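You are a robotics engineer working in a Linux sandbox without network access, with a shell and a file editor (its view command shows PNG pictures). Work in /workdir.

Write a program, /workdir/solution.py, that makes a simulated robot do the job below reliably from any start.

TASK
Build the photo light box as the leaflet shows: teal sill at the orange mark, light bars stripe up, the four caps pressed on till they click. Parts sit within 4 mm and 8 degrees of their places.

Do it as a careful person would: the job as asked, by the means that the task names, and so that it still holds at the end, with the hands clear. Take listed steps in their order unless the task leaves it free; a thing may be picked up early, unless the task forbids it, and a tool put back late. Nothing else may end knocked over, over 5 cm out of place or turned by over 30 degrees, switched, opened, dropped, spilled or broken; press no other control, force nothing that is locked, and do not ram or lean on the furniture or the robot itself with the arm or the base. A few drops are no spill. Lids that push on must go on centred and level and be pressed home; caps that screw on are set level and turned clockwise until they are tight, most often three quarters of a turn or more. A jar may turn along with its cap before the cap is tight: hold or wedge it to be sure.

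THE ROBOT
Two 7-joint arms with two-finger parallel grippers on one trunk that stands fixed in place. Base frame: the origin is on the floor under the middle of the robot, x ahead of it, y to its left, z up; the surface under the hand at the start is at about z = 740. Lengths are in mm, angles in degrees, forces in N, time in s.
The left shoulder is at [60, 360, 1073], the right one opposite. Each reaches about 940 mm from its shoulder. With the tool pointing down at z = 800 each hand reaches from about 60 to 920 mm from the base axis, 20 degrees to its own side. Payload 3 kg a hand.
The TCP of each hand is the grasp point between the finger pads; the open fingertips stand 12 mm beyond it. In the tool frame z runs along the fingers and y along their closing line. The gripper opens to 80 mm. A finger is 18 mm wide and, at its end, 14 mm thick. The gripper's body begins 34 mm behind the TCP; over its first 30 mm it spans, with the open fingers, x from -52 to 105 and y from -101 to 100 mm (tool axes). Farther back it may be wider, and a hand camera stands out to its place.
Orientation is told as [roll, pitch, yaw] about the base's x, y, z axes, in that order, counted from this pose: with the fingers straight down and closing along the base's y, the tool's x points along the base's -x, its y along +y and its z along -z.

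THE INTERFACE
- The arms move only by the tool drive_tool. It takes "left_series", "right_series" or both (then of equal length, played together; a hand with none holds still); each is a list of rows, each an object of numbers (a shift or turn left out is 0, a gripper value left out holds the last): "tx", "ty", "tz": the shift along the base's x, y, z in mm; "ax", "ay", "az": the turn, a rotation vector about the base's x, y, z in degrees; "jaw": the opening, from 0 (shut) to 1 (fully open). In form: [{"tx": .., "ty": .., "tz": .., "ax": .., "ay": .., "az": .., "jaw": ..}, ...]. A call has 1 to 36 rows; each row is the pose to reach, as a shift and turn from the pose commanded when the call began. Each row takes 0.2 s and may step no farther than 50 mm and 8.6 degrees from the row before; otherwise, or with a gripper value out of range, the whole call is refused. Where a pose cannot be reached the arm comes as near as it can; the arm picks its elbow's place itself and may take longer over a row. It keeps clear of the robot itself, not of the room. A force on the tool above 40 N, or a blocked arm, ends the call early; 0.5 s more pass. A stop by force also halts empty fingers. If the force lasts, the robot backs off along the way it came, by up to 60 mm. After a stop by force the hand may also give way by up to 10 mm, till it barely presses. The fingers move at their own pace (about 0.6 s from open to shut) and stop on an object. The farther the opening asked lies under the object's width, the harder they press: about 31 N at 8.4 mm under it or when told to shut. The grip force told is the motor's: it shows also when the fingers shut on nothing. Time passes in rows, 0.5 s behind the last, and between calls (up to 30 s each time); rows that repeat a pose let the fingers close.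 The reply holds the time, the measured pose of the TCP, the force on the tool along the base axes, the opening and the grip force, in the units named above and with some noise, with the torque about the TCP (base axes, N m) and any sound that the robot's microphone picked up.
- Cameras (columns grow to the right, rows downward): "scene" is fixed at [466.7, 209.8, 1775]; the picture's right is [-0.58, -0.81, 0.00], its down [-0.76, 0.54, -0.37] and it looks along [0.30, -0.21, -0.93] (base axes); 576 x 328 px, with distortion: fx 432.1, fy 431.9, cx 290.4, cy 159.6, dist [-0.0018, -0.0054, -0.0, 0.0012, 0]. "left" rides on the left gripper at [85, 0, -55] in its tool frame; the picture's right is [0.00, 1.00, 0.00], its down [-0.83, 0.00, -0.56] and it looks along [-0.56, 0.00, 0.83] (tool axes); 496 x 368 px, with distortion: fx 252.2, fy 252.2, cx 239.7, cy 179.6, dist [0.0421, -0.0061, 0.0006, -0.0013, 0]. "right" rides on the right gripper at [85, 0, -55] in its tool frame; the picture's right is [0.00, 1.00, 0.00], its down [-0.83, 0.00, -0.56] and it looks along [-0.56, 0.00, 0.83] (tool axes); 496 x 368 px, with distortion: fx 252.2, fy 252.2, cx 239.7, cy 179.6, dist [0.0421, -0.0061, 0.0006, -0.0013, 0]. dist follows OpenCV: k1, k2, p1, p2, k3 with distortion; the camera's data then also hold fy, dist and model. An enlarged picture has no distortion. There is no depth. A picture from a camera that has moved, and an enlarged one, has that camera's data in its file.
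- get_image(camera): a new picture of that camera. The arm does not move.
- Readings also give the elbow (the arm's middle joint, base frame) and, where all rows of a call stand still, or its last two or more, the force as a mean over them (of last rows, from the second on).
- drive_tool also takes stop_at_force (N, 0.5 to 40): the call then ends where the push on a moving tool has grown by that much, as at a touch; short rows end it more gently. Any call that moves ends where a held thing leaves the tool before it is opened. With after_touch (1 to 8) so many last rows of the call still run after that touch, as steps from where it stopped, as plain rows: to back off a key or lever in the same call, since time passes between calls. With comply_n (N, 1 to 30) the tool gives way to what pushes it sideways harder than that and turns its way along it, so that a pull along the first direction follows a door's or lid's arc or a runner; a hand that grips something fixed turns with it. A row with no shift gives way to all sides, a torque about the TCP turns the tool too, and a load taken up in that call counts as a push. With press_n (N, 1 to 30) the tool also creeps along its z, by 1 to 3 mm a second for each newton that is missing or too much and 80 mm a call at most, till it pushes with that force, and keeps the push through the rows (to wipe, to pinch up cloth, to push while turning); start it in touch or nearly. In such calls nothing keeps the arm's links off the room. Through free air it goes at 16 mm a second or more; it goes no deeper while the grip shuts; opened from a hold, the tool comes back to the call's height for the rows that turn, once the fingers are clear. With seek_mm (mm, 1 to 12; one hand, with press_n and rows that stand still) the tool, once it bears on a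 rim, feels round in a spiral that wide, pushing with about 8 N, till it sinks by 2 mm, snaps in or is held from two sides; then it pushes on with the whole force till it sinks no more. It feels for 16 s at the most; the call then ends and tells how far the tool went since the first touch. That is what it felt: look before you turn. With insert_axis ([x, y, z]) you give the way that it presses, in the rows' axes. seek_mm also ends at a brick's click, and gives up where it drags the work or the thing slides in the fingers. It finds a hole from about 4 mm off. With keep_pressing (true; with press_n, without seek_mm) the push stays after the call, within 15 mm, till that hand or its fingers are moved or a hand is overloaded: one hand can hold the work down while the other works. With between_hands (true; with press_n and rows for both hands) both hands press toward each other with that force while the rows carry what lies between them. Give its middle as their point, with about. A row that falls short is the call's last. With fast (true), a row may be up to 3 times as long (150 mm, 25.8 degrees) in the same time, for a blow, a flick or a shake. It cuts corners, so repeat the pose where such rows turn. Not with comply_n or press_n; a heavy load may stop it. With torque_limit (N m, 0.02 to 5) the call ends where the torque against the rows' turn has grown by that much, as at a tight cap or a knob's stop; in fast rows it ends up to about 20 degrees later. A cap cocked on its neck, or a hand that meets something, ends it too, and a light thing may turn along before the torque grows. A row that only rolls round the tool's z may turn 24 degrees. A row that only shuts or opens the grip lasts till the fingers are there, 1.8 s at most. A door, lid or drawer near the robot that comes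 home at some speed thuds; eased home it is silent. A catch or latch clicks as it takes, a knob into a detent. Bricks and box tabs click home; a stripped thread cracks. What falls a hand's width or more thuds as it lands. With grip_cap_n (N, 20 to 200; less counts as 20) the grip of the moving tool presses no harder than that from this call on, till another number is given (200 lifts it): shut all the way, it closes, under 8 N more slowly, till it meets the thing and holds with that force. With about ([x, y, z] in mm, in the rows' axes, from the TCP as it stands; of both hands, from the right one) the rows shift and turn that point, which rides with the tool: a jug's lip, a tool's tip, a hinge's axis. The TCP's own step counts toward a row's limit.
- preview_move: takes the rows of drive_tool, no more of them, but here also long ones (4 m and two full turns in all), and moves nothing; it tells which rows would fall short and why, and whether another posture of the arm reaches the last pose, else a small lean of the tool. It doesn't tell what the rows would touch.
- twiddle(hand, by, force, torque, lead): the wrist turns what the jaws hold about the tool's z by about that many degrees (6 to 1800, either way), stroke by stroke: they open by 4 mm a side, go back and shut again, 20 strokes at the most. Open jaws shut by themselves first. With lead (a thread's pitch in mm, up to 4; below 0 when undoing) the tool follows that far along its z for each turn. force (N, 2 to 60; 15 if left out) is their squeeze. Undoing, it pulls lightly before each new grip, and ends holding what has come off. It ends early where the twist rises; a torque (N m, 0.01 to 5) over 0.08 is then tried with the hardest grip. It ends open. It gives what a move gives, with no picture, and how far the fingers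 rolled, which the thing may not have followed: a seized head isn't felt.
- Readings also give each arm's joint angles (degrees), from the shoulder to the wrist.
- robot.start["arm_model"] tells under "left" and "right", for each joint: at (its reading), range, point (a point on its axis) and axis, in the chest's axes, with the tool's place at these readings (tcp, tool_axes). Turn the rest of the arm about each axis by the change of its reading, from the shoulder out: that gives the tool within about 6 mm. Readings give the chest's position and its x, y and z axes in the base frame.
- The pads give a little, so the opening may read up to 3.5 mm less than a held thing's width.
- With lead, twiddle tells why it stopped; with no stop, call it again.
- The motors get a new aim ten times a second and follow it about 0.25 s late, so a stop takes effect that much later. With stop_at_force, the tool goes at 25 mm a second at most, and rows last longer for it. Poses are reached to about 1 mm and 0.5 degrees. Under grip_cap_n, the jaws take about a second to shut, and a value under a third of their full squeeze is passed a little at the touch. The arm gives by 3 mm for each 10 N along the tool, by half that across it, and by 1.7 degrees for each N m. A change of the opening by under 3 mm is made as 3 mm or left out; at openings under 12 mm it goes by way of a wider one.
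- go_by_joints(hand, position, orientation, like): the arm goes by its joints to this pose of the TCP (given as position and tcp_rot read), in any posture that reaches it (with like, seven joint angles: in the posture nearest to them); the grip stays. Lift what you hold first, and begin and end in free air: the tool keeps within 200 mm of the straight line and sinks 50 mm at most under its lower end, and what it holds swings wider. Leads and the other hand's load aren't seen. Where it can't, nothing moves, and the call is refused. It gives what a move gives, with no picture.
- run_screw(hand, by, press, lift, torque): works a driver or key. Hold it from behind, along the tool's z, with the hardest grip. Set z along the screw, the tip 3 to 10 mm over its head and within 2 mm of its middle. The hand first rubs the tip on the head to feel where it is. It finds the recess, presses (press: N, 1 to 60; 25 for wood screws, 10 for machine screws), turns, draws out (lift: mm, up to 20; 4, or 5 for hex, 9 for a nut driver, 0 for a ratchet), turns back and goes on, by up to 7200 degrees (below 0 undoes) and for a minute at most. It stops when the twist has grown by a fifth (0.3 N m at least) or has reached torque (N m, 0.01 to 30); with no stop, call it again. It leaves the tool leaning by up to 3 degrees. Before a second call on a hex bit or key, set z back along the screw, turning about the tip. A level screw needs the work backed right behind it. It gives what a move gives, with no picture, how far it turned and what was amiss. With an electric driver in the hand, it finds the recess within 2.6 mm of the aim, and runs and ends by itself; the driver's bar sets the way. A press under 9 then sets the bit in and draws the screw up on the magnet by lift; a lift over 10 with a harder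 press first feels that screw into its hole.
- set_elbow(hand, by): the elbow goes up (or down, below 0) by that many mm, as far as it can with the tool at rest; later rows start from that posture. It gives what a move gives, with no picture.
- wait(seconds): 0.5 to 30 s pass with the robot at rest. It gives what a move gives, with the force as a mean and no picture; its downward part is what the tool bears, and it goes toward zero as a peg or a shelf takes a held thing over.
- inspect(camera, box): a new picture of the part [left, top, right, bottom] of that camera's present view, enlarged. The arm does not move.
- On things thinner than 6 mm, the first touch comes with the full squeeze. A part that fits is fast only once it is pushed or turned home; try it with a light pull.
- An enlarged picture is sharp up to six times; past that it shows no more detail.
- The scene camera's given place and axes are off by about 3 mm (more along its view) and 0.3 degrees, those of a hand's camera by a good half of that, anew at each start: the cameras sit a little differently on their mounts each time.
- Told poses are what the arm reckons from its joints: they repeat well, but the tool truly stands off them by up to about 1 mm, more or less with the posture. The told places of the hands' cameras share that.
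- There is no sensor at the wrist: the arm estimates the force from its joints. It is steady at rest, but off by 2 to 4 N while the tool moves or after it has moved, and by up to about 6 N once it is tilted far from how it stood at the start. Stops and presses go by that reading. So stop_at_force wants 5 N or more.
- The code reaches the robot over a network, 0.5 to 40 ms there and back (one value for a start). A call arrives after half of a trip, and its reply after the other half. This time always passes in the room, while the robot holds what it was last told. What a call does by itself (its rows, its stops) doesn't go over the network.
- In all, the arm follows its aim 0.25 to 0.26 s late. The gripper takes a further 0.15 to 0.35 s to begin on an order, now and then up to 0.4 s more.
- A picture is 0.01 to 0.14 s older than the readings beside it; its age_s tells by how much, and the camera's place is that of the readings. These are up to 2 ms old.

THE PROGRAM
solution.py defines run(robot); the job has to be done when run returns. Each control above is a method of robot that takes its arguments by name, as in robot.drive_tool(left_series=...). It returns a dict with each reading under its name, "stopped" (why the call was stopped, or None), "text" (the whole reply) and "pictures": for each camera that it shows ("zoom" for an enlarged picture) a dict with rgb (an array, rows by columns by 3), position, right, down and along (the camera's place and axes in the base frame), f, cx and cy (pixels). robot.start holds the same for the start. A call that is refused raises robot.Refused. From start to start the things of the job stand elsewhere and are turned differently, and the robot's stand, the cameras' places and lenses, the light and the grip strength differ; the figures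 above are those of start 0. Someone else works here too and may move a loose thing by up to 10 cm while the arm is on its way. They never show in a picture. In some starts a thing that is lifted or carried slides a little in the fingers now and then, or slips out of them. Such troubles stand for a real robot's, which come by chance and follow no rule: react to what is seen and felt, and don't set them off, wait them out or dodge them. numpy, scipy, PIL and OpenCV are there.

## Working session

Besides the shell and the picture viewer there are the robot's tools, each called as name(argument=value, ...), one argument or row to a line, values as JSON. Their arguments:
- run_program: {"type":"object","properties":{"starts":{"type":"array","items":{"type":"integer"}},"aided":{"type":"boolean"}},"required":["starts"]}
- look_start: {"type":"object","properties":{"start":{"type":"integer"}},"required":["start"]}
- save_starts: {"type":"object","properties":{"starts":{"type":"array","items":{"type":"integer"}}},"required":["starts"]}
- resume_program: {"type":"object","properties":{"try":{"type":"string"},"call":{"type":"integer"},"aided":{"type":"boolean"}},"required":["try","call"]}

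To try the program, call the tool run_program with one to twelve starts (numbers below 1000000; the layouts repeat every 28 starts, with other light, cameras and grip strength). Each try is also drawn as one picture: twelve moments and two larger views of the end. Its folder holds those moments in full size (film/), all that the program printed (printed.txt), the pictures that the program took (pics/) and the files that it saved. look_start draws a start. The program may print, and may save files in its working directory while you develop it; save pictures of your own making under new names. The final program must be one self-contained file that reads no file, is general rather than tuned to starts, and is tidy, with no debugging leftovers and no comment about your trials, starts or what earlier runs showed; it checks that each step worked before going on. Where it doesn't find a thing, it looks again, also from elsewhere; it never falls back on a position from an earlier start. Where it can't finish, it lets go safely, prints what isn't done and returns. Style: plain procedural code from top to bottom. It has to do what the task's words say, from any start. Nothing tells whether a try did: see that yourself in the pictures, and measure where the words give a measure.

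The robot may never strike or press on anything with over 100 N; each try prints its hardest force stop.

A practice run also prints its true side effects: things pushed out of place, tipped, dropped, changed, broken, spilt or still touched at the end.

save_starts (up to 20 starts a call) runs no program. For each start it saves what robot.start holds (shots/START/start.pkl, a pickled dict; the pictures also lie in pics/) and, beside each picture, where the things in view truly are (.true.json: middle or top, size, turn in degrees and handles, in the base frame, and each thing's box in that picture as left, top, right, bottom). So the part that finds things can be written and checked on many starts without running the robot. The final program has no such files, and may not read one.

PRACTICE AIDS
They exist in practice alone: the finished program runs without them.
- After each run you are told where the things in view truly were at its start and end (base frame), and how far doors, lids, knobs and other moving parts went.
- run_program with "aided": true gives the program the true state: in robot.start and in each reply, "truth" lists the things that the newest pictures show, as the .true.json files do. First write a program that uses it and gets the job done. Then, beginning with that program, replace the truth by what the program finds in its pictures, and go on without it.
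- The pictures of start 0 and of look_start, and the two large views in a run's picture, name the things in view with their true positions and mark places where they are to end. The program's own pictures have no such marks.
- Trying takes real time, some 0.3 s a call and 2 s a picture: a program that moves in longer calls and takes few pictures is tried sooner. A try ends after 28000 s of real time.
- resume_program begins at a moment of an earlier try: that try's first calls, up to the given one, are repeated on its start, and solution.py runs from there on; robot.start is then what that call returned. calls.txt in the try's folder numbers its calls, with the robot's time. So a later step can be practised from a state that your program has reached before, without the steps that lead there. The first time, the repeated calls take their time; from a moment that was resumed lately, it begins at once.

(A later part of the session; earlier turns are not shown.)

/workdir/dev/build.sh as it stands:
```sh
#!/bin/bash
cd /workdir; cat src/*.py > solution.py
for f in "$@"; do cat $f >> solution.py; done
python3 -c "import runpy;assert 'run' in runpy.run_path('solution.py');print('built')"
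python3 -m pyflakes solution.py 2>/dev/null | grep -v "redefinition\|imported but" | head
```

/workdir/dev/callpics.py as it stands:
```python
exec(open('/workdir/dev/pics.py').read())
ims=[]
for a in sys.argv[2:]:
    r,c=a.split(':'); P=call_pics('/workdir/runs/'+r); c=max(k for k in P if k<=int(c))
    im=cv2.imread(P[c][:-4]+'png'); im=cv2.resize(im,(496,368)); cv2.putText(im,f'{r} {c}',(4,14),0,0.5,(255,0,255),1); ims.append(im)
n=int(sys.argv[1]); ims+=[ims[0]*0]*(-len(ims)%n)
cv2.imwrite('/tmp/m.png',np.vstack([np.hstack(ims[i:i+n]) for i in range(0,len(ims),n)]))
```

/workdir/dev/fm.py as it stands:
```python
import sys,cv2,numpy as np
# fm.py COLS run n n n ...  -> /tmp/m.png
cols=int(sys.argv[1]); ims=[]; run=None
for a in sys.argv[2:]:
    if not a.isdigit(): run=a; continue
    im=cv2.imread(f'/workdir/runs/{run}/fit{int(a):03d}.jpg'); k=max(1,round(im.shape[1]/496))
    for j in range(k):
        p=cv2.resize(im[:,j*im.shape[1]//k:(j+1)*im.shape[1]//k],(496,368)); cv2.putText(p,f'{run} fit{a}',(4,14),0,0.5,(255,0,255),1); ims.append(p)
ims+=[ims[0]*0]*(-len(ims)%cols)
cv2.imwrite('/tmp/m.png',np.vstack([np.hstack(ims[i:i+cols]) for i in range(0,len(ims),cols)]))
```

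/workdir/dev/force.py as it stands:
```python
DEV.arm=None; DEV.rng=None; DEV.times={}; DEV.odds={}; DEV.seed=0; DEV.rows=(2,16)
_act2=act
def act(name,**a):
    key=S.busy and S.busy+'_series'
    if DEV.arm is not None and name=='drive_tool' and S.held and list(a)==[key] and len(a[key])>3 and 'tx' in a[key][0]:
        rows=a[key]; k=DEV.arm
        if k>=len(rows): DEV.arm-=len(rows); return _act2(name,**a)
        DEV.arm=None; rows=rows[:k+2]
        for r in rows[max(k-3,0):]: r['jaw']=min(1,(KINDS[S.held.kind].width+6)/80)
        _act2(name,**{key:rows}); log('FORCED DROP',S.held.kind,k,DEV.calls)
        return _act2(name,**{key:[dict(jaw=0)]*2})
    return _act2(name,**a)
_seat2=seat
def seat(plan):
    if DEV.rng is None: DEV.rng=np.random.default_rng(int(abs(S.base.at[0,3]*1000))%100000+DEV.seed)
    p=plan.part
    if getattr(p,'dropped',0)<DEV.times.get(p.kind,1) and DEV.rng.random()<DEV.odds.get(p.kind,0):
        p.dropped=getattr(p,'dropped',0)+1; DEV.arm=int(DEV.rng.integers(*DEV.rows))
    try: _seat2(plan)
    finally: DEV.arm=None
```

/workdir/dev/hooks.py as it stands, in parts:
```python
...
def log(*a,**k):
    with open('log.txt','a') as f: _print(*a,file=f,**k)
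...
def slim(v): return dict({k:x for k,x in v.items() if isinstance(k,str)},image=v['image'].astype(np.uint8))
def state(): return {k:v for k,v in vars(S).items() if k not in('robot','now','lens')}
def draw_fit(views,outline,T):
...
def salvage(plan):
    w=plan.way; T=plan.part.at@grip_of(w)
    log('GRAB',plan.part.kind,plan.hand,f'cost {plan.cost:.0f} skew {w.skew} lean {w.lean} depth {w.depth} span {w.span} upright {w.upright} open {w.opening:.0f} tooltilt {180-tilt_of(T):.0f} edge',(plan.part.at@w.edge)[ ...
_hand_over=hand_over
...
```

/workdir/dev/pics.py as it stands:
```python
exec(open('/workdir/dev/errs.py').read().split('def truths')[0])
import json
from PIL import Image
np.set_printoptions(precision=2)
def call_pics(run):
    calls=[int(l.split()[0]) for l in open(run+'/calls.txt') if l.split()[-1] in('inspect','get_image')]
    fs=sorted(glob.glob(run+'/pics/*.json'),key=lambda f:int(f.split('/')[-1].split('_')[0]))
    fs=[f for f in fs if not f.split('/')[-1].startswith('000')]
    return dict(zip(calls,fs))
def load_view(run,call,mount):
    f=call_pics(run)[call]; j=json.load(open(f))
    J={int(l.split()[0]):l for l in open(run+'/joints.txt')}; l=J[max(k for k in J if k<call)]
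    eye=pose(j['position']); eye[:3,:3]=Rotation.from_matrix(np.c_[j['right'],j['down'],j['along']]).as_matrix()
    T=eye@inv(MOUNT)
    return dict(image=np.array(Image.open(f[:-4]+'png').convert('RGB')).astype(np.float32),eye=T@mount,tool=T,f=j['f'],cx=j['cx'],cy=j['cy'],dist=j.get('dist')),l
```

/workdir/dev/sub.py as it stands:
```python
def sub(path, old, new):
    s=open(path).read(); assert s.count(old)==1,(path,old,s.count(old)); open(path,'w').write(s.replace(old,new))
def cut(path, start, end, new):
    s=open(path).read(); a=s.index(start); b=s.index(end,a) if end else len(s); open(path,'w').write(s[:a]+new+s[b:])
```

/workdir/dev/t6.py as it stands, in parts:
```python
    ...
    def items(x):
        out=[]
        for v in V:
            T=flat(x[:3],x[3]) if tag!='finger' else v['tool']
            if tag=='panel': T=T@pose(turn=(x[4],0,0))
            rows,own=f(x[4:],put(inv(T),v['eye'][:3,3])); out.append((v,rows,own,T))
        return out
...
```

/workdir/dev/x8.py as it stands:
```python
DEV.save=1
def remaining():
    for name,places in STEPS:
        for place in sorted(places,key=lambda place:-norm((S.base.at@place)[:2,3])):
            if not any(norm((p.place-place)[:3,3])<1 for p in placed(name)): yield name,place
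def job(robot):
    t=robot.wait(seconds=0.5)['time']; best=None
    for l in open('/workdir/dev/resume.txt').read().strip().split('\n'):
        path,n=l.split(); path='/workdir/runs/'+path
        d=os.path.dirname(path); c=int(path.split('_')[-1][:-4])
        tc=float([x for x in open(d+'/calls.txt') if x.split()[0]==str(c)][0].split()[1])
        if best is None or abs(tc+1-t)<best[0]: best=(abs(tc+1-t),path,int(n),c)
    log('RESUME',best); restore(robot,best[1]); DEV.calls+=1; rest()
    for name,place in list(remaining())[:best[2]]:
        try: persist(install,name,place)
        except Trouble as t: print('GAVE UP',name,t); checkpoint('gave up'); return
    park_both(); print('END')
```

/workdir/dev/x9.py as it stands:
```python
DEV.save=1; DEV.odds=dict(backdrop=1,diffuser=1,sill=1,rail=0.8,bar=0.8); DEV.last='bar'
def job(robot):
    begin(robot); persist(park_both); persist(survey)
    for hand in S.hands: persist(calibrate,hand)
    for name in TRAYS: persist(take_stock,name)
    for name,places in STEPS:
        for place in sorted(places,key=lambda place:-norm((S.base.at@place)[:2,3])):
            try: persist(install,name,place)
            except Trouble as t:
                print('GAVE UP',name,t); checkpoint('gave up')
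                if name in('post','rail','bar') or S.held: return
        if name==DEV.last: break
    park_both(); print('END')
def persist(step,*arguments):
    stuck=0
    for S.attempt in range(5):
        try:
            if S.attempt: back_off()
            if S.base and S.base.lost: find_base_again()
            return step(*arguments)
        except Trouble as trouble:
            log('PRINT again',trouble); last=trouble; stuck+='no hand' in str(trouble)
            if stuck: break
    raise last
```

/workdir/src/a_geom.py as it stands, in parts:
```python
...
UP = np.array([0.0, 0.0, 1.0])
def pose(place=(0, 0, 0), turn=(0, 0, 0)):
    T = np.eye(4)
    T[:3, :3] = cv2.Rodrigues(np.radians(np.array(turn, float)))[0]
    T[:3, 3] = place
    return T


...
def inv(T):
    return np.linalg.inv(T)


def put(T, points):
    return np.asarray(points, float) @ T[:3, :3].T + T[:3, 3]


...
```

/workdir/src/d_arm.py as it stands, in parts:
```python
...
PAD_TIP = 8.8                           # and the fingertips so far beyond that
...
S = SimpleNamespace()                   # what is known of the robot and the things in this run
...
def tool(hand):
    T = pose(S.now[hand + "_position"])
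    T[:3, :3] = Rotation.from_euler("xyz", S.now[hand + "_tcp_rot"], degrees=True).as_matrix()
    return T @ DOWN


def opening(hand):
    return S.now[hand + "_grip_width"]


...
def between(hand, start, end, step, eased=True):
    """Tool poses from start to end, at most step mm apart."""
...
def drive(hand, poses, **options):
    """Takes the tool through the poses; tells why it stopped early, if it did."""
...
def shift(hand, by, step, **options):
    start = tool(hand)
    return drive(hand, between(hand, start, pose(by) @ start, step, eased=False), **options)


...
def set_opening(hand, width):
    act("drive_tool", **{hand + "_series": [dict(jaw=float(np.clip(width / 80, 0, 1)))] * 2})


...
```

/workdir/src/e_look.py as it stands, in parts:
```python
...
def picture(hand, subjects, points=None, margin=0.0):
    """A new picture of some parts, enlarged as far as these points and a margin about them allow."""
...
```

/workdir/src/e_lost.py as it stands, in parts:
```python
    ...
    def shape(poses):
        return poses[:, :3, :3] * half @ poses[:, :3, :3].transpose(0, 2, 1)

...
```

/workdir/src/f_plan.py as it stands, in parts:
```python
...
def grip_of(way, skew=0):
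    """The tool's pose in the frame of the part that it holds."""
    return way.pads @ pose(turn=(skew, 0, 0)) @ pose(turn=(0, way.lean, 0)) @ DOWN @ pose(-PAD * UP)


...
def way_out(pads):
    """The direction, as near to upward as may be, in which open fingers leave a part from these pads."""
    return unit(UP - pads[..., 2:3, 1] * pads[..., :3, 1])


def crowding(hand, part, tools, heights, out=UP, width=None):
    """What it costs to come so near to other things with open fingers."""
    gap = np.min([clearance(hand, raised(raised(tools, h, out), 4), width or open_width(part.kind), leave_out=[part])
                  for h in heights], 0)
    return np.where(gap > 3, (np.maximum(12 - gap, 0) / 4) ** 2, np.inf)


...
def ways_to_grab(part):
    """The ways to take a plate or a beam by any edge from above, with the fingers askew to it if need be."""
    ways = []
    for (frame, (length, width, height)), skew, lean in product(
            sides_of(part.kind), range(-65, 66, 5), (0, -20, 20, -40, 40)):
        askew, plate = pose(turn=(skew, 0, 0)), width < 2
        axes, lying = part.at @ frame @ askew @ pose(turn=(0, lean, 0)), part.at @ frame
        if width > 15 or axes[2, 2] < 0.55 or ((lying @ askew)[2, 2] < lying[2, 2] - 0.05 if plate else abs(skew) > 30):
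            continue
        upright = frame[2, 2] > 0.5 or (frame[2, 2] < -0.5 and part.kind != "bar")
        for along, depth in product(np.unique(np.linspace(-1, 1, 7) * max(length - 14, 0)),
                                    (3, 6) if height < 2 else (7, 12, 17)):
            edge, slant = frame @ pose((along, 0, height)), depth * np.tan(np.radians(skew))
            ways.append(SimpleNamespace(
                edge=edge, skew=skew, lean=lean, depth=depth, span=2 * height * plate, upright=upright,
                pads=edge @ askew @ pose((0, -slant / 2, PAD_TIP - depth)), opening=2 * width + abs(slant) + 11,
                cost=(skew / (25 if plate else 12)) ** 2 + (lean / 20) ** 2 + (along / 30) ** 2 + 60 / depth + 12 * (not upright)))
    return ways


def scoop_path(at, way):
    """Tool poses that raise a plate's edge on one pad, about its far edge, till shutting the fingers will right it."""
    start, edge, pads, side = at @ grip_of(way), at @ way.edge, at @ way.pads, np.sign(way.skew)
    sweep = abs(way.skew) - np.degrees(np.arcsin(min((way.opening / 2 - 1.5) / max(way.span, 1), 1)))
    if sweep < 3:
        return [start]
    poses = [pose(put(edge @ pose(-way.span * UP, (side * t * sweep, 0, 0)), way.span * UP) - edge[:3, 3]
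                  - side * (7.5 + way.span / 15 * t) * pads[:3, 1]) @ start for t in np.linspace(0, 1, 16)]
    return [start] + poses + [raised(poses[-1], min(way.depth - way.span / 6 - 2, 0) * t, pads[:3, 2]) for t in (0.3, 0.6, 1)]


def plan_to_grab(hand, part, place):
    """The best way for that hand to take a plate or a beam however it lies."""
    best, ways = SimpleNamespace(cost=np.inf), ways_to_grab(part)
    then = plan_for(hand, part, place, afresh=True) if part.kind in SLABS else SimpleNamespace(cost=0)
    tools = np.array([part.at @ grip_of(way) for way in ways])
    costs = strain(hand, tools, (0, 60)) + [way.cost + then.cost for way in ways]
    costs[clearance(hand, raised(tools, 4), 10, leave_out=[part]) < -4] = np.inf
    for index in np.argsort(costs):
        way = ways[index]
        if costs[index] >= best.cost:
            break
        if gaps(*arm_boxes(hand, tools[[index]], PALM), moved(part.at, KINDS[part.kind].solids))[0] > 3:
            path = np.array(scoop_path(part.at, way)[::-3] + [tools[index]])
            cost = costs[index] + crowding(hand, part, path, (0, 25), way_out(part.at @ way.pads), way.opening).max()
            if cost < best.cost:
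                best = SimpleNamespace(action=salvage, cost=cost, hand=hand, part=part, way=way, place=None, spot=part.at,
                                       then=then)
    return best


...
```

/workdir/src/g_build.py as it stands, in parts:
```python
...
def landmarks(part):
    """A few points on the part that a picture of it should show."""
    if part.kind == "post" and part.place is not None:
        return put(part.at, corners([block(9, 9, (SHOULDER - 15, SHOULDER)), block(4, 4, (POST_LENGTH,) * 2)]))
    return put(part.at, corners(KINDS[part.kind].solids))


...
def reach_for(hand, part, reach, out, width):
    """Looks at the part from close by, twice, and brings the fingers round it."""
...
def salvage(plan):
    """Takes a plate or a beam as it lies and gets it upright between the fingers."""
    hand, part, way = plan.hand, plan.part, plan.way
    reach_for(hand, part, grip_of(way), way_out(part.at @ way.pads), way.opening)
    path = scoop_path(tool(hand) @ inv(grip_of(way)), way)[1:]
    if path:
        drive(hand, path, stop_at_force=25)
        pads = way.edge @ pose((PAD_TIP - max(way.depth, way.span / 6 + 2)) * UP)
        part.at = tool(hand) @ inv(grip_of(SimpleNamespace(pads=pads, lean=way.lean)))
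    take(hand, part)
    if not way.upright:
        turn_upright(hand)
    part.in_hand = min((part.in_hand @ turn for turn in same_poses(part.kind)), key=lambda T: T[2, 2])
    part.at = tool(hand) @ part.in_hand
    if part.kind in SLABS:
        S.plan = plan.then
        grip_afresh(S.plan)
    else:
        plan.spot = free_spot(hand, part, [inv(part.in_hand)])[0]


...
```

```bash
cd /workdir; python3 - <<'E'
exec(open('dev/sub.py').read())
sub('dev/hooks.py',"return {k:v for k,v in vars(S).items() if k not in('robot','now','lens')}","return dict({k:v for k,v in vars(S).items() if k not in('robot','now','lens')},plan=None)")
E
for r in 024_start32 025_start38 026_start44; do echo == $r; grep -v "^  File\|^    \|Trace" runs/$r/log.txt | cut -c1-170; done; cat runs/024_start32/truth.txt | cut -c1-20,100- | grep -o "^[0-9]* fit[0-9]*\|front sill[^;]*"
```

```text
== 024_start32
RESUME (0.0, '/workdir/runs/022_start32/state_471.pkl', 1, 471)
GRAB sill left cost 25 skew -50 lean 0 depth 12 span 28.0 upright True open 28 tooltilt 2 edge [769.5  234.73 766.52] call 473
  fit1 measure sup 0.87 at [789.84 213.1  747.52] d [-1.6   1.66 -0.9 ] [-0.75  0.75  0.84]
  fit2 measure sup 0.87 at [789.85 213.53 749.41] d [ 0.39 -1.5   1.16] [-0.05 -0.29 -0.46]
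  fit3 measure sup 0.75 at [789.87 213.54 748.87] d [ 0.42 -1.08  0.82] [ 0.02 -0.51 -0.59]
PRINT Trying again: the sill is not where it was.
_pickle.PicklingError: Can't pickle <function salvage at 0x7f8e1b60e660>: import of module '<run_path>' failed

== 025_start38
RESUME (0.0, '/workdir/runs/022_start38/state_425.pkl', 1, 425)
  choose took 6s
GRAB sill left cost 23 skew 30 lean 0 depth 12 span 28.0 upright True open 21 tooltilt 11 edge [749.27 285.46 769.45] call 427
  fit1 measure sup 0.92 at [772.51 318.61 748.06] d [-0.54  0.62  0.29] [ 0.59 -0.16 -0.12]
  fit2 measure sup 0.73 at [772.95 319.35 747.42] d [ 0.79  0.17 -0.69] [-0.29 -0.38 -0.14]
  fit3 measure sup 0.81 at [772.8  319.14 747.45] d [ 0.56  0.24 -0.6 ] [-0.16 -0.3  -0.18]
  STOP 438 stopped in row 23 (left hand): the force on the tool changed by as much as was asked
  fit4 measure sup 0.66 at [775.62 328.79 747.35] d [ 0.67 -0.07 -0.73] [ 0.17 -0.21 -0.19]
  fit5 measure_in_hand sup 0.83 at [775.38 328.26 777.17] d [0.11 0.   0.49] [ 0.01 -1.07 -0.08]
  fit6 measure_in_hand sup 0.84 at [775.33 327.78 778.81] d [0.65 0.02 3.97] [-0.03 -0.43 -0.08]
SALVAGED 446
  fit7 measure sup 0.59 at [577.    79.62 745.88] d [-0.15  0.   -0.24] [-0.04  0.35  0.31]
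  fit8 measure sup 0.71 at [574.92 -70.58 745.66] d [-0.03 -0.14  0.06] [0.02 0.   0.16]
  fit9 follow_slide sup 1.00 at [575.86   4.3  924.13] d [ 0.23 -0.    0.11] [-0.  0.  0.]
  fit10 follow_slide sup 0.99 at [575.85   3.72 922.91] d [ 0.8  -0.    0.38] [-0.  0.  0.]
   lowered [-69.07  -0.31 108.87  69.93  -0.14 109.43] [-0.9, -0.3, 2.6]
   lowered [-69.63   0.18  90.62  69.37   0.35  90.93] [-0.1, -0.5, 3.5]
  fit11 follow_slide sup 0.00 at [576.29   4.77 862.54] d [0. 0. 0.] [ 0.  0. -0.]
  fit12 follow_slide sup 0.98 at [576.22   5.09 861.91] d [-0.   -0.07  0.  ] [0.  0.8 0. ]
   lowered [-69.76   0.17  20.45  69.24   0.11  20.04] [-0.6, -1.4, 1.8]
  fit13 measure sup 0.89 at [576.12   4.64 771.53] d [ 0.    0.1  -0.24] [-0.01  0.   -0.21]
_pickle.PicklingError: Can't pickle <function fetch at 0x7f08b81ca200>: import of module '<run_path>' failed

== 026_start44
RESUME (0.0, '/workdir/runs/022_start44/state_406.pkl', 1, 406)
GRAB rail left cost 13 skew -20 lean 0 depth 7 span 0.0 upright True open 36 tooltilt 3 edge [658.64 196.4  760.67] call 408
  fit1 measure sup 0.95 at [655.89 198.36 753.24] d [ 0.17  0.15 -0.16] [-0.07 -0.07  0.06]
  fit2 measure sup 0.87 at [655.6  197.95 753.33] d [-0.51  0.07  0.08] [ 0.04 -0.09  0.  ]
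  fit3 measure sup 0.88 at [655.61 197.98 753.44] d [-0.48  0.12  0.17] [ 0.07 -0.09  0.03]
SALVAGED 417
  STOP 419 stopped in row 16 (left hand): the force on the tool changed by as much as was asked
_pickle.PicklingError: Can't pickle <function salvage at 0x7f0020a26660>: import of module '<run_path>' failed

476 fit1
front sill [778.0, 214.0, 757.0] -94.0 53
480 fit2
front sill [778.0, 214.0, 757.0] -94.0 53
486 fit4
front sill [785.0, 214.0, 749.0] -97.0 90
487 fit4
front sill [785.0, 214.0, 749.0] -97.0 90
488 fit4
front sill [785.0, 214.0, 749.0] -97.0 90
```

```bash
cd /workdir; cut -c1-220 runs/024_start32/joints.txt; python3 dev/fm.py 2 024_start32 1 2; cp /tmp/m.png /tmp/m1.png; python3 dev/callpics.py 2 024_start32:17 024_start32:16; python3 -c "
import cv2,numpy as np
a=cv2.imread('/tmp/m1.png');b=cv2.imread('/tmp/m.png');w=min(a.shape[1],b.shape[1]);cv2.imwrite('/tmp/m.png',np.vstack([a[:,:w],b[:,:w]]))"
```

```text
473 wait [671.5, 234.3, 1079.7] [0.1, -0.1, -11.7] [-0.6, 13.2, 13.4, 100.5, -3.4, 66.7, 2.1] [0.1, 0.2, -0.7] 79.9
474 drive_tool [671.6, 234.3, 1079.7] [0.1, -0.1, -11.7] [-0.6, 13.2, 13.4, 100.5, -3.4, 66.7, 2.1] [0.1, 0.3, -0.5] 27.8
475 drive_tool [774.4, 234.0, 826.4] [2.0, 0.2, -94.2] [-6.5, 50.2, 21.1, 83.4, -22.1, 48.6, -72.3] [0.8, 0.9, -0.1] 27.8
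477 drive_tool [774.7, 233.5, 784.6] [3.0, -1.2, -94.1] [-6.5, 54.3, 20.4, 83.1, -22.6, 43.5, -72.3] [2.0, -0.3, -0.2] 27.8
478 drive_tool [775.4, 233.2, 784.6] [3.0, -1.2, -94.1] [-6.4, 54.5, 20.4, 82.8, -22.6, 43.7, -72.4] [1.4, 0.0, 0.3] 27.8
479 drive_tool [776.0, 232.2, 764.3] [3.0, -1.2, -94.1] [-5.8, 56.9, 19.8, 81.5, -23.0, 42.4, -72.2] [2.9, 1.4, 0.4] 27.8
481 drive_tool [793.7, 231.6, 772.4] [3.0, -1.2, -94.1] [-5.0, 59.1, 19.9, 75.7, -22.4, 45.9, -73.4] [0.2, -0.5, -0.3] 27.8
482 drive_tool [793.7, 231.6, 772.4] [3.0, -1.2, -94.1] [-5.0, 59.1, 19.9, 75.7, -22.4, 45.9, -73.4] [0.4, -0.6, -0.4] 0.0
483 drive_tool [793.7, 231.6, 772.4] [3.0, -1.2, -94.1] [-5.0, 59.1, 19.9, 75.7, -22.4, 45.9, -73.4] [0.3, -0.6, -0.3] 18.9
484 wait [793.7, 231.6, 772.4] [3.0, -1.2, -94.1] [-5.0, 59.1, 19.9, 75.7, -22.4, 45.9, -73.4] [0.3, -0.6, -0.2] 18.9
485 drive_tool [793.9, 232.0, 861.9] [3.0, -1.2, -94.1] [-6.7, 49.9, 22.2, 78.6, -20.1, 52.3, -74.3] [1.3, 0.7, -0.3] 18.9
```

View /tmp/m.png

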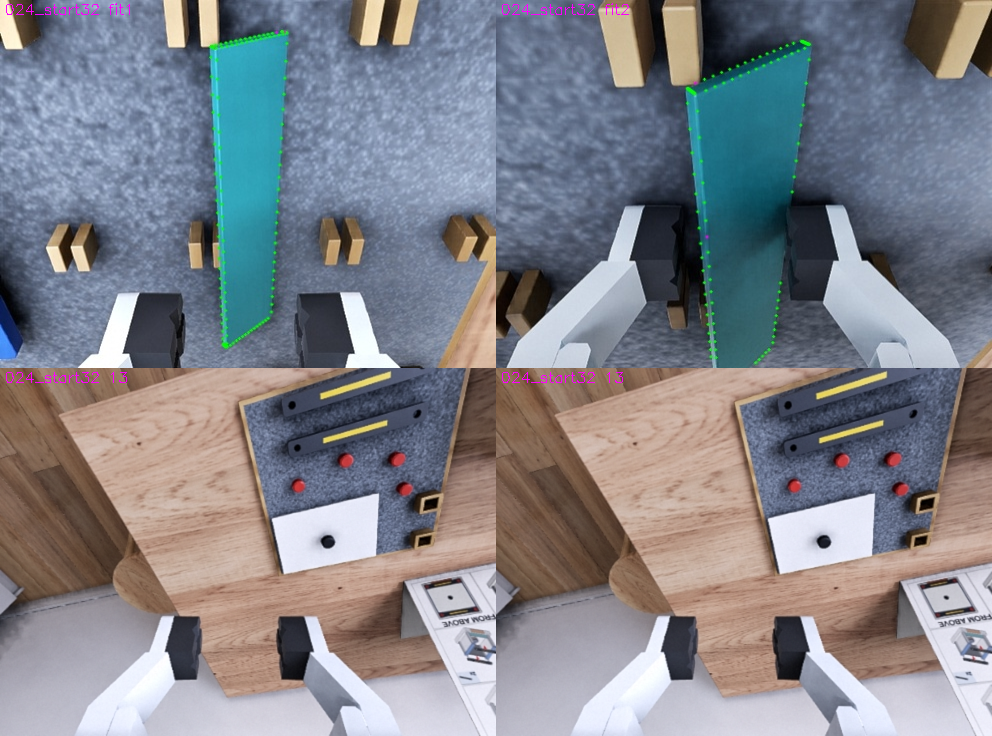

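```bash
cd /workdir; cat > dev/y1.py <<'E'
def arc(at,way):
    start, edge, pads, side = at @ grip_of(way), at @ way.edge, at @ way.pads, np.sign(way.skew)
    return [pose(put(edge @ pose(-way.span * UP, (side * t * abs(way.skew), 0, 0)), way.span * UP) - edge[:3, 3]) @ start for t in np.linspace(0, 1, 7)]
def salvage(plan):
    hand, part, way = plan.hand, plan.part, plan.way
    log('GRAB',way.skew,way.depth,way.opening)
    reach_for(hand, part, grip_of(way), way_out(part.at @ way.pads), way.opening)
    path=arc(tool(hand) @ inv(grip_of(way)), way)
    set_opening(hand,0); log('shut',opening(hand),S.now[hand+'_force'],tool(hand)[:3,3]); picture(hand,[part],landmarks(part),10)
    for T in path[1:]:
        drive(hand,between(hand,tool(hand),T,2,eased=False),stop_at_force=25); log('arc',opening(hand),S.now[hand+'_force'],tool(hand)[:3,3]); picture(hand,[part],landmarks(part),10)
    shift(hand,30*UP,4); log('up',opening(hand),S.now[hand+'_force'],tool(hand)[:3,3]); picture(hand,[part],landmarks(part),40)
    raise KeyError
E
bash dev/build.sh dev/hooks.py dev/x8.py dev/y1.py
```

```text
built
```

resume_program(
  try="022_start32",
  call=471,
  aided=true,
)

```text
start 32: the program ran to its end; ended at 705 s after 27 calls; force stops 0; side effects: lightbox sill is still touched; picture: runs/027_start32/film.png
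truly, at the start (base frame, mm): light box base middle [709.0, -96.0, 762.0], turned -89.0 degrees; show plinth middle [569.0, 108.0, 757.0], turned -92.0 degrees; grooved post middle [856.0, 73.0, 827.0], turned -94.0 degrees; grooved post middle [855.0, -248.0, 827.0], turned -90.0 degrees; grooved post middle [786.0, 77.0, 827.0], turned -94.0 degrees; grooved post middle [785.0, -248.0, 827.0], turned -90.0 degrees; backdrop panel middle [869.0, 239.0, 800.0], turned -94.0 degrees; diffuser panel middle [815.0, 243.0, 800.0], turned -94.0 degrees; diffuser panel middle [760.0, 247.0, 800.0], turned -94.0 degrees; front sill middle [708.0, 250.0, 762.0], turned -94.0 degrees; side rail middle [658.0, 232.0, 760.0], turned -94.0 degrees; light bar middle [647.0, -360.0, 761.0], turned -90.0 degrees; side rail middle [606.0, 236.0, 760.0], turned -94.0 degrees; light bar middle [595.0, -360.0, 761.0], turned -90.0 degrees; diffuser roof middle [812.0, -405.0, 761.0], turned -90.0 degrees; corner cap middle [753.0, -284.0, 755.0], turned -142.0 degrees
truly, at the end (base frame, mm): light box base middle [651.0, -59.0, 762.0], turned -90.0 degrees; grooved post middle [576.0, 16.0, 825.0], turned -90.0 degrees; grooved post middle [726.0, 16.0, 825.0], turned -90.0 degrees; grooved post middle [576.0, -134.0, 825.0], turned -90.0 degrees; grooved post middle [726.0, -134.0, 825.0], turned -90.0 degrees; backdrop panel middle [726.0, -59.0, 824.0], turned -90.0 degrees; diffuser panel middle [652.0, -134.0, 824.0], turned 1.0 degrees; diffuser panel middle [652.0, 16.0, 824.0], turned 0.0 degrees; front sill middle [796.0, 215.0, 788.0], turned -94.0 degrees; side rail middle [659.0, 232.0, 760.0], turned -94.0 degrees; light bar middle [647.0, -360.0, 761.0], turned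 -90.0 degrees; side rail middle [607.0, 236.0, 760.0], turned -94.0 degrees; light bar middle [595.0, -360.0, 761.0], turned -90.0 degrees; diffuser roof middle [812.0, -405.0, 761.0], turned -90.0 degrees; corner cap middle [753.0, -284.0, 755.0], turned -142.0 degrees; corner cap middle [703.0, -299.0, 755.0], turned -126.0 degrees
CRASH KeyError()
```

```bash
cd /workdir; r=027_start32; grep -v "^  File\|^    \|Trace" runs/$r/log.txt | cut -c1-170; cat runs/$r/truth.txt | grep -o "front sill[^;]*"
```

```text
RESUME (0.0, '/workdir/runs/022_start32/state_471.pkl', 1, 471)
GRAB -50 12 28.301043111130518
  fit1 measure sup 0.86 at [790.01 213.13 747.72] d [-1.56  1.4  -0.91] [-0.79  0.92  0.97]
  fit2 measure sup 0.86 at [789.66 213.61 749.42] d [ 0.41 -1.14  1.33] [-0.08 -0.41 -0.54]
  fit3 measure sup 0.76 at [789.82 213.72 749.09] d [ 0.53 -0.96  1.01] [-0.1  -0.67 -0.61]
shut 2.2 [4.8, 0.6, 11.0] [778.7 233.2 772.8]
arc 2.2 [0.3, 0.1, 17.8] [779.  233.2 772.8]
arc 2.2 [-3.6, -0.2, 21.6] [779.8 233.1 772.6]
arc 2.4 [-13.6, 1.5, 24.3] [781.1 232.9 772.6]
arc 2.4 [-14.3, 0.3, 21.0] [788.7 232.4 772.5]
arc 2.4 [-11.3, -1.6, 16.0] [792.3 232.3 772.8]
arc 2.4 [-5.9, -0.2, 7.5] [797.  232.9 772.7]
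up 2.2 [2.1, -1.6, -0.2] [797.  233.3 798.9]
KeyError

front sill [778.0, 214.0, 757.0] -94.0 53
front sill [778.0, 214.0, 757.0] -94.0 53
front sill [778.0, 214.0, 762.0] -94.0 4
front sill [778.0, 214.0, 762.0] -94.0 3
front sill [778.0, 214.0, 762.0] -94.0 2
front sill [780.0, 214.0, 762.0] -94.0 1
front sill [788.0, 214.0, 762.0] -93.0 1
front sill [791.0, 214.0, 762.0] -94.0 1
front sill [796.0, 214.0, 762.0] -94.0 2
front sill [796.0, 215.0, 788.0] -94.0 3
front sill [796.0, 215.0, 788.0] -94.0 3
front sill [796.0, 215.0, 788.0] -94.0 3
front sill [796.0, 215.0, 788.0] -94.0 3
```

```bash
cd /workdir; python3 - <<'E'
exec(open('dev/sub.py').read())
cut('src/f_plan.py','def scoop_path','def plan_to_grab','')
sub('src/f_plan.py','''            path = np.array(scoop_path(part.at, way)[::-3] + [tools[index]])
            cost = costs[index] + crowding(hand, part, path, (0, 25), way_out(part.at @ way.pads), way.opening).max()
''','''            cost = costs[index] + crowding(hand, part, tools[[index]], (0, 25), way_out(part.at @ way.pads), way.opening)[0]
''')
sub('src/f_plan.py',"depth=depth, span=2 * height * plate, upright=upright,","depth=depth, upright=upright,\n                rise=2 * height * plate * max(axes[2, 2] - lying[2, 2], 0),")
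sub('src/g_build.py','''    path = scoop_path(tool(hand) @ inv(grip_of(way)), way)[1:]
    if path:
        drive(hand, path, stop_at_force=25)
        pads = way.edge @ pose((PAD_TIP - max(way.depth, way.span / 6 + 2)) * UP)
''','''    if way.rise > 2:
        set_opening(hand, 0)
        shift(hand, way.rise * UP, 2, stop_at_force=25)
        pads = way.edge @ pose((PAD_TIP - way.depth - 2) * UP)
''')
sub('dev/hooks.py',"span {w.span}","rise {w.rise:.0f}")
E
sed -n '/^def ways_to_grab/,/^def choose/p' src/f_plan.py
```

```text
def ways_to_grab(part):
    """The ways to take a plate or a beam by any edge from above, with the fingers askew to it if need be."""
    ways = []
    for (frame, (length, width, height)), skew, lean in product(
            sides_of(part.kind), range(-65, 66, 5), (0, -20, 20, -40, 40)):
        askew, plate = pose(turn=(skew, 0, 0)), width < 2
        axes, lying = part.at @ frame @ askew @ pose(turn=(0, lean, 0)), part.at @ frame
        if width > 15 or axes[2, 2] < 0.55 or ((lying @ askew)[2, 2] < lying[2, 2] - 0.05 if plate else abs(skew) > 30):
            continue
        upright = frame[2, 2] > 0.5 or (frame[2, 2] < -0.5 and part.kind != "bar")
        for along, depth in product(np.unique(np.linspace(-1, 1, 7) * max(length - 14, 0)),
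                                    (3, 6) if height < 2 else (7, 12, 17)):
            edge, slant = frame @ pose((along, 0, height)), depth * np.tan(np.radians(skew))
            ways.append(SimpleNamespace(
                edge=edge, skew=skew, lean=lean, depth=depth, upright=upright,
                rise=2 * height * plate * max(axes[2, 2] - lying[2, 2], 0),
                pads=edge @ askew @ pose((0, -slant / 2, PAD_TIP - depth)), opening=2 * width + abs(slant) + 11,
                cost=(skew / (25 if plate else 12)) ** 2 + (lean / 20) ** 2 + (along / 30) ** 2 + 60 / depth + 12 * (not upright)))
    return ways


def plan_to_grab(hand, part, place):
    """The best way for that hand to take a plate or a beam however it lies."""
    best, ways = SimpleNamespace(cost=np.inf), ways_to_grab(part)
    then = plan_for(hand, part, place, afresh=True) if part.kind in SLABS else SimpleNamespace(cost=0)
    tools = np.array([part.at @ grip_of(way) for way in ways])
    costs = strain(hand, tools, (0, 60)) + [way.cost + then.cost for way in ways]
    costs[clearance(hand, raised(tools, 4), 10, leave_out=[part]) < -4] = np.inf
    for index in np.argsort(costs):
        way = ways[index]
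        if costs[index] >= best.cost:
            break
        if gaps(*arm_boxes(hand, tools[[index]], PALM), moved(part.at, KINDS[part.kind].solids))[0] > 3:
            cost = costs[index] + crowding(hand, part, tools[[index]], (0, 25), way_out(part.at @ way.pads), way.opening)[0]
            if cost < best.cost:
                best = SimpleNamespace(action=salvage, cost=cost, hand=hand, part=part, way=way, place=None, spot=part.at,
                                       then=then)
    return best


def choose(parts, place):
```

```bash
cd /workdir; python3 - <<'E'
exec(open('dev/sub.py').read())
sub('src/f_plan.py','''        askew, plate = pose(turn=(skew, 0, 0)), width < 2
        axes, lying = part.at @ frame @ askew @ pose(turn=(0, lean, 0)), part.at @ frame
        if width > 15 or axes[2, 2] < 0.55 or ((lying @ askew)[2, 2] < lying[2, 2] - 0.05 if plate else abs(skew) > 30):
            continue
''','''        askew, plate, lying = pose(turn=(skew, 0, 0)), width < 2, part.at @ frame
        axes, gain = lying @ askew @ pose(turn=(0, lean, 0)), (lying @ askew - lying)[2, 2]
        if width > 15 or axes[2, 2] < 0.55 or (gain < -0.05 if plate else abs(skew) > 30):
            continue
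''')
sub('src/f_plan.py',"upright=upright,\n                rise=2 * height * plate * max(axes[2, 2] - lying[2, 2], 0),","upright=upright, rise=2 * height * gain * plate,")
E
bash dev/build.sh dev/hooks.py dev/force.py dev/x9.py
```

```text
built
```

run_program(
  starts=[56,57,58,59,60,61],
  aided=true,
)

```text
start 56: the program ran to its end; ended at 1561 s after 979 calls; force stops 0; side effects: lightbox left is still touched; picture: runs/028_start56/film.png
truly, at the start (base frame, mm): light box base middle [710.0, -37.0, 762.0], turned -98.0 degrees; show plinth middle [743.0, 143.0, 759.0], turned 163.0 degrees; grooved post middle [872.0, 124.0, 827.0], turned -92.0 degrees; grooved post middle [855.0, -198.0, 827.0], turned -90.0 degrees; grooved post middle [802.0, 126.0, 827.0], turned -92.0 degrees; grooved post middle [785.0, -198.0, 827.0], turned -90.0 degrees; backdrop panel middle [880.0, 291.0, 800.0], turned -92.0 degrees; diffuser panel middle [825.0, 293.0, 800.0], turned -92.0 degrees; diffuser panel middle [770.0, 295.0, 800.0], turned -92.0 degrees; front sill middle [718.0, 296.0, 762.0], turned -92.0 degrees; side rail middle [669.0, 277.0, 760.0], turned -92.0 degrees; light bar middle [647.0, -310.0, 761.0], turned -90.0 degrees; side rail middle [617.0, 279.0, 760.0], turned -92.0 degrees; light bar middle [595.0, -310.0, 761.0], turned -90.0 degrees; diffuser roof middle [812.0, -355.0, 761.0], turned -90.0 degrees; corner cap middle [772.0, -233.0, 755.0], turned -12.0 degrees
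truly, at the end (base frame, mm): light box base middle [666.0, -18.0, 762.0], turned -97.0 degrees; grooved post middle [582.0, -83.0, 825.0], turned -97.0 degrees; grooved post middle [749.0, 47.0, 825.0], turned -97.0 degrees; backdrop panel middle [1062.0, 213.0, 747.0], turned -58.0 degrees; diffuser panel middle [657.0, -92.0, 824.0], turned -7.0 degrees; diffuser panel middle [675.0, 57.0, 824.0], turned 173.0 degrees; front sill middle [591.0, -9.0, 786.0], turned -97.0 degrees; side rail middle [829.0, 307.0, 752.0], turned -144.0 degrees; light bar middle [647.0, -310.0, 761.0], turned -90.0 degrees; side rail middle [797.0, 350.0, 752.0], turned -142.0 degrees; light bar middle [595.0, -310.0, 761.0], turned -90.0 degrees; diffuser roof middle [812.0, -355.0, 761.0], turned -90.0 degrees; corner cap middle [772.0, -233.0, 755.0], turned -12.0 degrees; corner cap middle [684.0, -256.0, 755.0], turned 171.0 degrees; corner cap middle [704.0, -310.0, 755.0], turned 146.0 degrees; corner cap middle [687.0, -412.0, 755.0], turned -100.0 degrees
248 GAVE UP backdrop no hand can bring the backdrop to its place
979 GAVE UP rail the rail is not where it was

start 57: the program ran to its end; ended at 1462 s after 925 calls; force stops 1, the hardest at 42 N; side effects: lightbox sill is still touched; picture: runs/028_start57/film.png
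truly, at the start (base frame, mm): light box base middle [746.0, -94.0, 762.0], turned -93.0 degrees; show plinth middle [694.0, 134.0, 759.0], turned 72.0 degrees; grooved post middle [831.0, 92.0, 827.0], turned -96.0 degrees; grooved post middle [832.0, -254.0, 827.0], turned -91.0 degrees; grooved post middle [762.0, 99.0, 827.0], turned -96.0 degrees; grooved post middle [762.0, -252.0, 827.0], turned -91.0 degrees; backdrop panel middle [852.0, 257.0, 800.0], turned -96.0 degrees; diffuser panel middle [797.0, 263.0, 800.0], turned -96.0 degrees; diffuser panel middle [742.0, 269.0, 800.0], turned -96.0 degrees; front sill middle [691.0, 275.0, 762.0], turned -96.0 degrees; side rail middle [641.0, 259.0, 760.0], turned -96.0 degrees; light bar middle [621.0, -361.0, 761.0], turned -91.0 degrees; side rail middle [589.0, 265.0, 760.0], turned -96.0 degrees; light bar middle [569.0, -360.0, 761.0], turned -91.0 degrees; diffuser roof middle [785.0, -410.0, 761.0], turned -91.0 degrees; corner cap middle [724.0, -300.0, 755.0], turned -151.0 degrees
truly, at the end (base frame, mm): light box base middle [632.0, -33.0, 762.0], turned -100.0 degrees; show plinth middle [632.0, -34.0, 783.0], turned 32.0 degrees; grooved post middle [546.0, -94.0, 825.0], turned -100.0 degrees; grooved post middle [571.0, 54.0, 825.0], turned -10.0 degrees; grooved post middle [694.0, -120.0, 825.0], turned -100.0 degrees; backdrop panel middle [879.0, 92.0, 746.0], turned -56.0 degrees; diffuser panel middle [810.0, 213.0, 763.0], turned 113.0 degrees; diffuser panel middle [646.0, 42.0, 824.0], turned -10.0 degrees; front sill middle [826.0, 301.0, 762.0], turned 151.0 degrees; side rail middle [775.0, 308.0, 765.0], turned 157.0 degrees; light bar middle [621.0, -361.0, 761.0],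 turned -91.0 degrees; side rail middle [645.0, 41.0, 882.0], turned 170.0 degrees; light bar middle [569.0, -360.0, 761.0], turned -91.0 degrees; diffuser roof middle [785.0, -410.0, 761.0], turned -91.0 degrees; corner cap middle [724.0, -300.0, 755.0], turned -151.0 degrees; corner cap middle [663.0, -315.0, 755.0], turned 58.0 degrees
249 GAVE UP backdrop no hand can bring the backdrop to its place
494 GAVE UP diffuser the diffuser is not where it was
581 GAVE UP sill no hand can bring the sill to its place
925 GAVE UP rail the rail is not where it was

start 58: the program ran to its end; ended at 263 s after 193 calls; force stops 0; side effects: none; picture: runs/028_start58/film.png
truly, at the start (base frame, mm): light box base middle [696.0, -91.0, 762.0], turned -92.0 degrees; show plinth middle [724.0, 110.0, 759.0], turned -58.0 degrees; grooved post middle [871.0, 81.0, 827.0], turned -85.0 degrees; grooved post middle [849.0, -256.0, 827.0], turned -86.0 degrees; grooved post middle [802.0, 75.0, 827.0], turned -85.0 degrees; grooved post middle [779.0, -261.0, 827.0], turned -86.0 degrees; backdrop panel middle [859.0, 248.0, 800.0], turned -85.0 degrees; diffuser panel middle [804.0, 243.0, 800.0], turned -85.0 degrees; diffuser panel middle [749.0, 238.0, 800.0], turned -85.0 degrees; front sill middle [697.0, 234.0, 762.0], turned -85.0 degrees; side rail middle [651.0, 208.0, 760.0], turned -85.0 degrees; light bar middle [649.0, -381.0, 761.0], turned -86.0 degrees; side rail middle [600.0, 204.0, 760.0], turned -85.0 degrees; light bar middle [597.0, -385.0, 761.0], turned -86.0 degrees; diffuser roof middle [816.0, -416.0, 761.0], turned -86.0 degrees; corner cap middle [816.0, -268.0, 755.0], turned 20.0 degrees
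truly, at the end (base frame, mm): light box base middle [636.0, -94.0, 762.0], turned -92.0 degrees; show plinth middle [724.0, 110.0, 759.0], turned -58.0 degrees; grooved post middle [871.0, 81.0, 827.0], turned -85.0 degrees; grooved post middle [849.0, -256.0, 827.0], turned -86.0 degrees; grooved post middle [802.0, 75.0, 827.0], turned -85.0 degrees; grooved post middle [779.0, -261.0, 827.0], turned -86.0 degrees; backdrop panel middle [859.0, 248.0, 800.0], turned -85.0 degrees; diffuser panel middle [804.0, 243.0, 800.0], turned -85.0 degrees; diffuser panel middle [749.0, 238.0, 800.0], turned -85.0 degrees; front sill middle [697.0, 234.0, 762.0], turned -85.0 degrees; side rail middle [651.0, 208.0, 760.0], turned -85.0 degrees; light bar middle [649.0, -381.0, 761.0], turned -86.0 degrees; side rail middle [600.0, 204.0, 760.0], turned -85.0 degrees; light bar middle [597.0, -385.0, 761.0], turned -86.0 degrees; diffuser roof middle [816.0, -416.0, 761.0], turned -86.0 degrees; corner cap middle [816.0, -268.0, 755.0], turned 20.0 degrees
129 GAVE UP plinth the base was not found
193 GAVE UP post the base was not found

start 59: the program ran to its end; ended at 1389 s after 830 calls; force stops 0; side effects: lightbox back was dropped, not set down; lightbox rail0 was dropped, not set down; lightbox side1 was dropped, not set down; lightbox rail1 was dropped, not set down; picture: runs/028_start59/film.png
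truly, at the start (base frame, mm): light box base middle [700.0, -91.0, 762.0], turned -99.0 degrees; show plinth middle [722.0, 94.0, 759.0], turned -90.0 degrees; grooved post middle [872.0, 82.0, 827.0], turned -90.0 degrees; grooved post middle [832.0, -260.0, 827.0], turned -84.0 degrees; grooved post middle [802.0, 82.0, 827.0], turned -90.0 degrees; grooved post middle [762.0, -267.0, 827.0], turned -84.0 degrees; backdrop panel middle [874.0, 249.0, 800.0], turned -90.0 degrees; diffuser panel middle [819.0, 249.0, 800.0], turned -90.0 degrees; diffuser panel middle [764.0, 249.0, 800.0], turned -90.0 degrees; front sill middle [711.0, 249.0, 762.0], turned -90.0 degrees; side rail middle [663.0, 227.0, 760.0], turned -90.0 degrees; light bar middle [637.0, -393.0, 761.0], turned -84.0 degrees; side rail middle [611.0, 227.0, 760.0], turned -90.0 degrees; light bar middle [585.0, -399.0, 761.0], turned -84.0 degrees; diffuser roof middle [806.0, -421.0, 761.0], turned -84.0 degrees; corner cap middle [753.0, -303.0, 755.0], turned 2.0 degrees
truly, at the end (base frame, mm): light box base middle [639.0, -66.0, 762.0], turned -100.0 degrees; show plinth middle [639.0, -66.0, 783.0], turned -147.0 degrees; grooved post middle [552.0, -126.0, 825.0], turned -101.0 degrees; grooved post middle [700.0, -153.0, 825.0], turned -100.0 degrees; grooved post middle [579.0, 21.0, 825.0], turned -100.0 degrees; grooved post middle [727.0, -6.0, 825.0], turned -100.0 degrees; backdrop panel middle [713.0, -80.0, 824.0], turned 79.0 degrees; diffuser panel middle [654.0, 7.0, 824.0], turned 169.0 degrees; diffuser panel middle [695.0, 68.0, 763.0], turned -2.0 degrees; front sill middle [566.0, -52.0, 786.0], turned 80.0 degrees; side rail middle [637.0, 117.0, 758.0],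 turned 3.0 degrees; light bar middle [637.0, -393.0, 761.0], turned -84.0 degrees; side rail middle [647.0, 139.0, 752.0], turned 1.0 degrees; light bar middle [585.0, -399.0, 761.0], turned -84.0 degrees; diffuser roof middle [806.0, -421.0, 761.0], turned -84.0 degrees; corner cap middle [753.0, -303.0, 755.0], turned 2.0 degrees
477 GAVE UP diffuser no hand can bring the diffuser to its place
830 GAVE UP rail no hand can bring the rail to its place

start 60: the program ran to its end; ended at 1721 s after 1089 calls; force stops 0; side effects: none; picture: runs/028_start60/film.png
truly, at the start (base frame, mm): light box base middle [709.0, -96.0, 762.0], turned -89.0 degrees; show plinth middle [569.0, 108.0, 757.0], turned -92.0 degrees; grooved post middle [856.0, 73.0, 827.0], turned -94.0 degrees; grooved post middle [855.0, -248.0, 827.0], turned -90.0 degrees; grooved post middle [786.0, 77.0, 827.0], turned -94.0 degrees; grooved post middle [785.0, -248.0, 827.0], turned -90.0 degrees; backdrop panel middle [869.0, 239.0, 800.0], turned -94.0 degrees; diffuser panel middle [815.0, 243.0, 800.0], turned -94.0 degrees; diffuser panel middle [760.0, 247.0, 800.0], turned -94.0 degrees; front sill middle [708.0, 250.0, 762.0], turned -94.0 degrees; side rail middle [658.0, 232.0, 760.0], turned -94.0 degrees; light bar middle [647.0, -360.0, 761.0], turned -90.0 degrees; side rail middle [606.0, 236.0, 760.0], turned -94.0 degrees; light bar middle [595.0, -360.0, 761.0], turned -90.0 degrees; diffuser roof middle [812.0, -405.0, 761.0], turned -90.0 degrees; corner cap middle [753.0, -284.0, 755.0], turned -142.0 degrees
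truly, at the end (base frame, mm): light box base middle [650.0, -64.0, 762.0], turned -94.0 degrees; show plinth middle [649.0, -64.0, 783.0], turned -129.0 degrees; grooved post middle [580.0, 16.0, 825.0], turned -94.0 degrees; grooved post middle [729.0, 6.0, 825.0], turned -94.0 degrees; grooved post middle [570.0, -134.0, 826.0], turned -94.0 degrees; grooved post middle [720.0, -144.0, 826.0], turned -94.0 degrees; backdrop panel middle [909.0, 236.0, 755.0], turned -94.0 degrees; diffuser panel middle [646.0, -139.0, 824.0], turned -4.0 degrees; diffuser panel middle [686.0, 100.0, 749.0], turned -166.0 degrees; front sill middle [575.0, -59.0, 786.0], turned 86.0 degrees; side rail middle [644.0, -139.0, 882.0], turned -4.0 degrees; light bar middle [575.0, -59.0, 891.0], turned -94.0 degrees; side rail middle [655.0, 11.0, 882.0], turned -4.0 degrees; light bar middle [725.0, -69.0, 891.0], turned 87.0 degrees; diffuser roof middle [812.0, -405.0, 761.0], turned -90.0 degrees; corner cap middle [753.0, -284.0, 755.0], turned -142.0 degrees
238 GAVE UP backdrop no hand can bring the backdrop to its place
556 GAVE UP diffuser no hand can bring the diffuser to its place
1089 END

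start 61: the program ran to its end; ended at 1503 s after 920 calls; force stops 0; side effects: lightbox light0 is still touched; lightbox light1 is still touched; lightbox side0 was dropped, not set down; lightbox back was dropped, not set down; lightbox rail1 was dropped, not set down; lightbox side1 was dropped, not set down; picture: runs/028_start61/film.png
truly, at the start (base frame, mm): light box base middle [649.0, 391.0, 762.0], turned -40.0 degrees; show plinth middle [500.0, 494.0, 759.0], turned -51.0 degrees; grooved post middle [623.0, 580.0, 827.0], turned -51.0 degrees; grooved post middle [863.0, 352.0, 827.0], turned -50.0 degrees; grooved post middle [569.0, 535.0, 827.0], turned -51.0 degrees; grooved post middle [810.0, 307.0, 827.0], turned -50.0 degrees; backdrop panel middle [518.0, 710.0, 800.0], turned -51.0 degrees; diffuser panel middle [476.0, 675.0, 800.0], turned -51.0 degrees; diffuser panel middle [434.0, 640.0, 800.0], turned -51.0 degrees; front sill middle [393.0, 607.0, 762.0], turned -51.0 degrees; side rail middle [370.0, 560.0, 760.0], turned -51.0 degrees; light bar middle [777.0, 132.0, 761.0], turned -50.0 degrees; side rail middle [330.0, 527.0, 760.0], turned -51.0 degrees; light bar middle [737.0, 99.0, 761.0], turned -50.0 degrees; diffuser roof middle [932.0, 205.0, 761.0], turned -50.0 degrees; corner cap middle [798.0, 246.0, 755.0], turned -46.0 degrees
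truly, at the end (base frame, mm): light box base middle [696.0, 437.0, 762.0], turned -38.0 degrees; show plinth middle [696.0, 436.0, 783.0], turned -89.0 degrees; grooved post middle [801.0, 450.0, 826.0], turned -38.0 degrees; grooved post middle [591.0, 424.0, 825.0], turned -128.0 degrees; grooved post middle [683.0, 542.0, 825.0], turned -38.0 degrees; grooved post middle [709.0, 331.0, 826.0], turned -128.0 degrees; backdrop panel middle [742.0, 496.0, 824.0], turned -38.0 degrees; diffuser panel middle [637.0, 483.0, 824.0], turned 52.0 degrees; diffuser panel middle [754.0, 390.0, 824.0], turned 52.0 degrees; front sill middle [407.0, 556.0, 749.0], turned -53.0 degrees; side rail middle [755.0, 391.0, 882.0], turned 52.0 degrees; light bar middle [785.0, 463.0, 933.0], turned -38.0 degrees; side rail middle [637.0, 482.0, 882.0], turned 52.0 degrees; light bar middle [741.0, 497.0, 935.0], turned -38.0 degrees; diffuser roof middle [932.0, 205.0, 761.0], turned -50.0 degrees; corner cap middle [798.0, 246.0, 755.0], turned -46.0 degrees
518 GAVE UP sill no hand can bring the sill to its place
920 GAVE UP bar the bar did not go in
```

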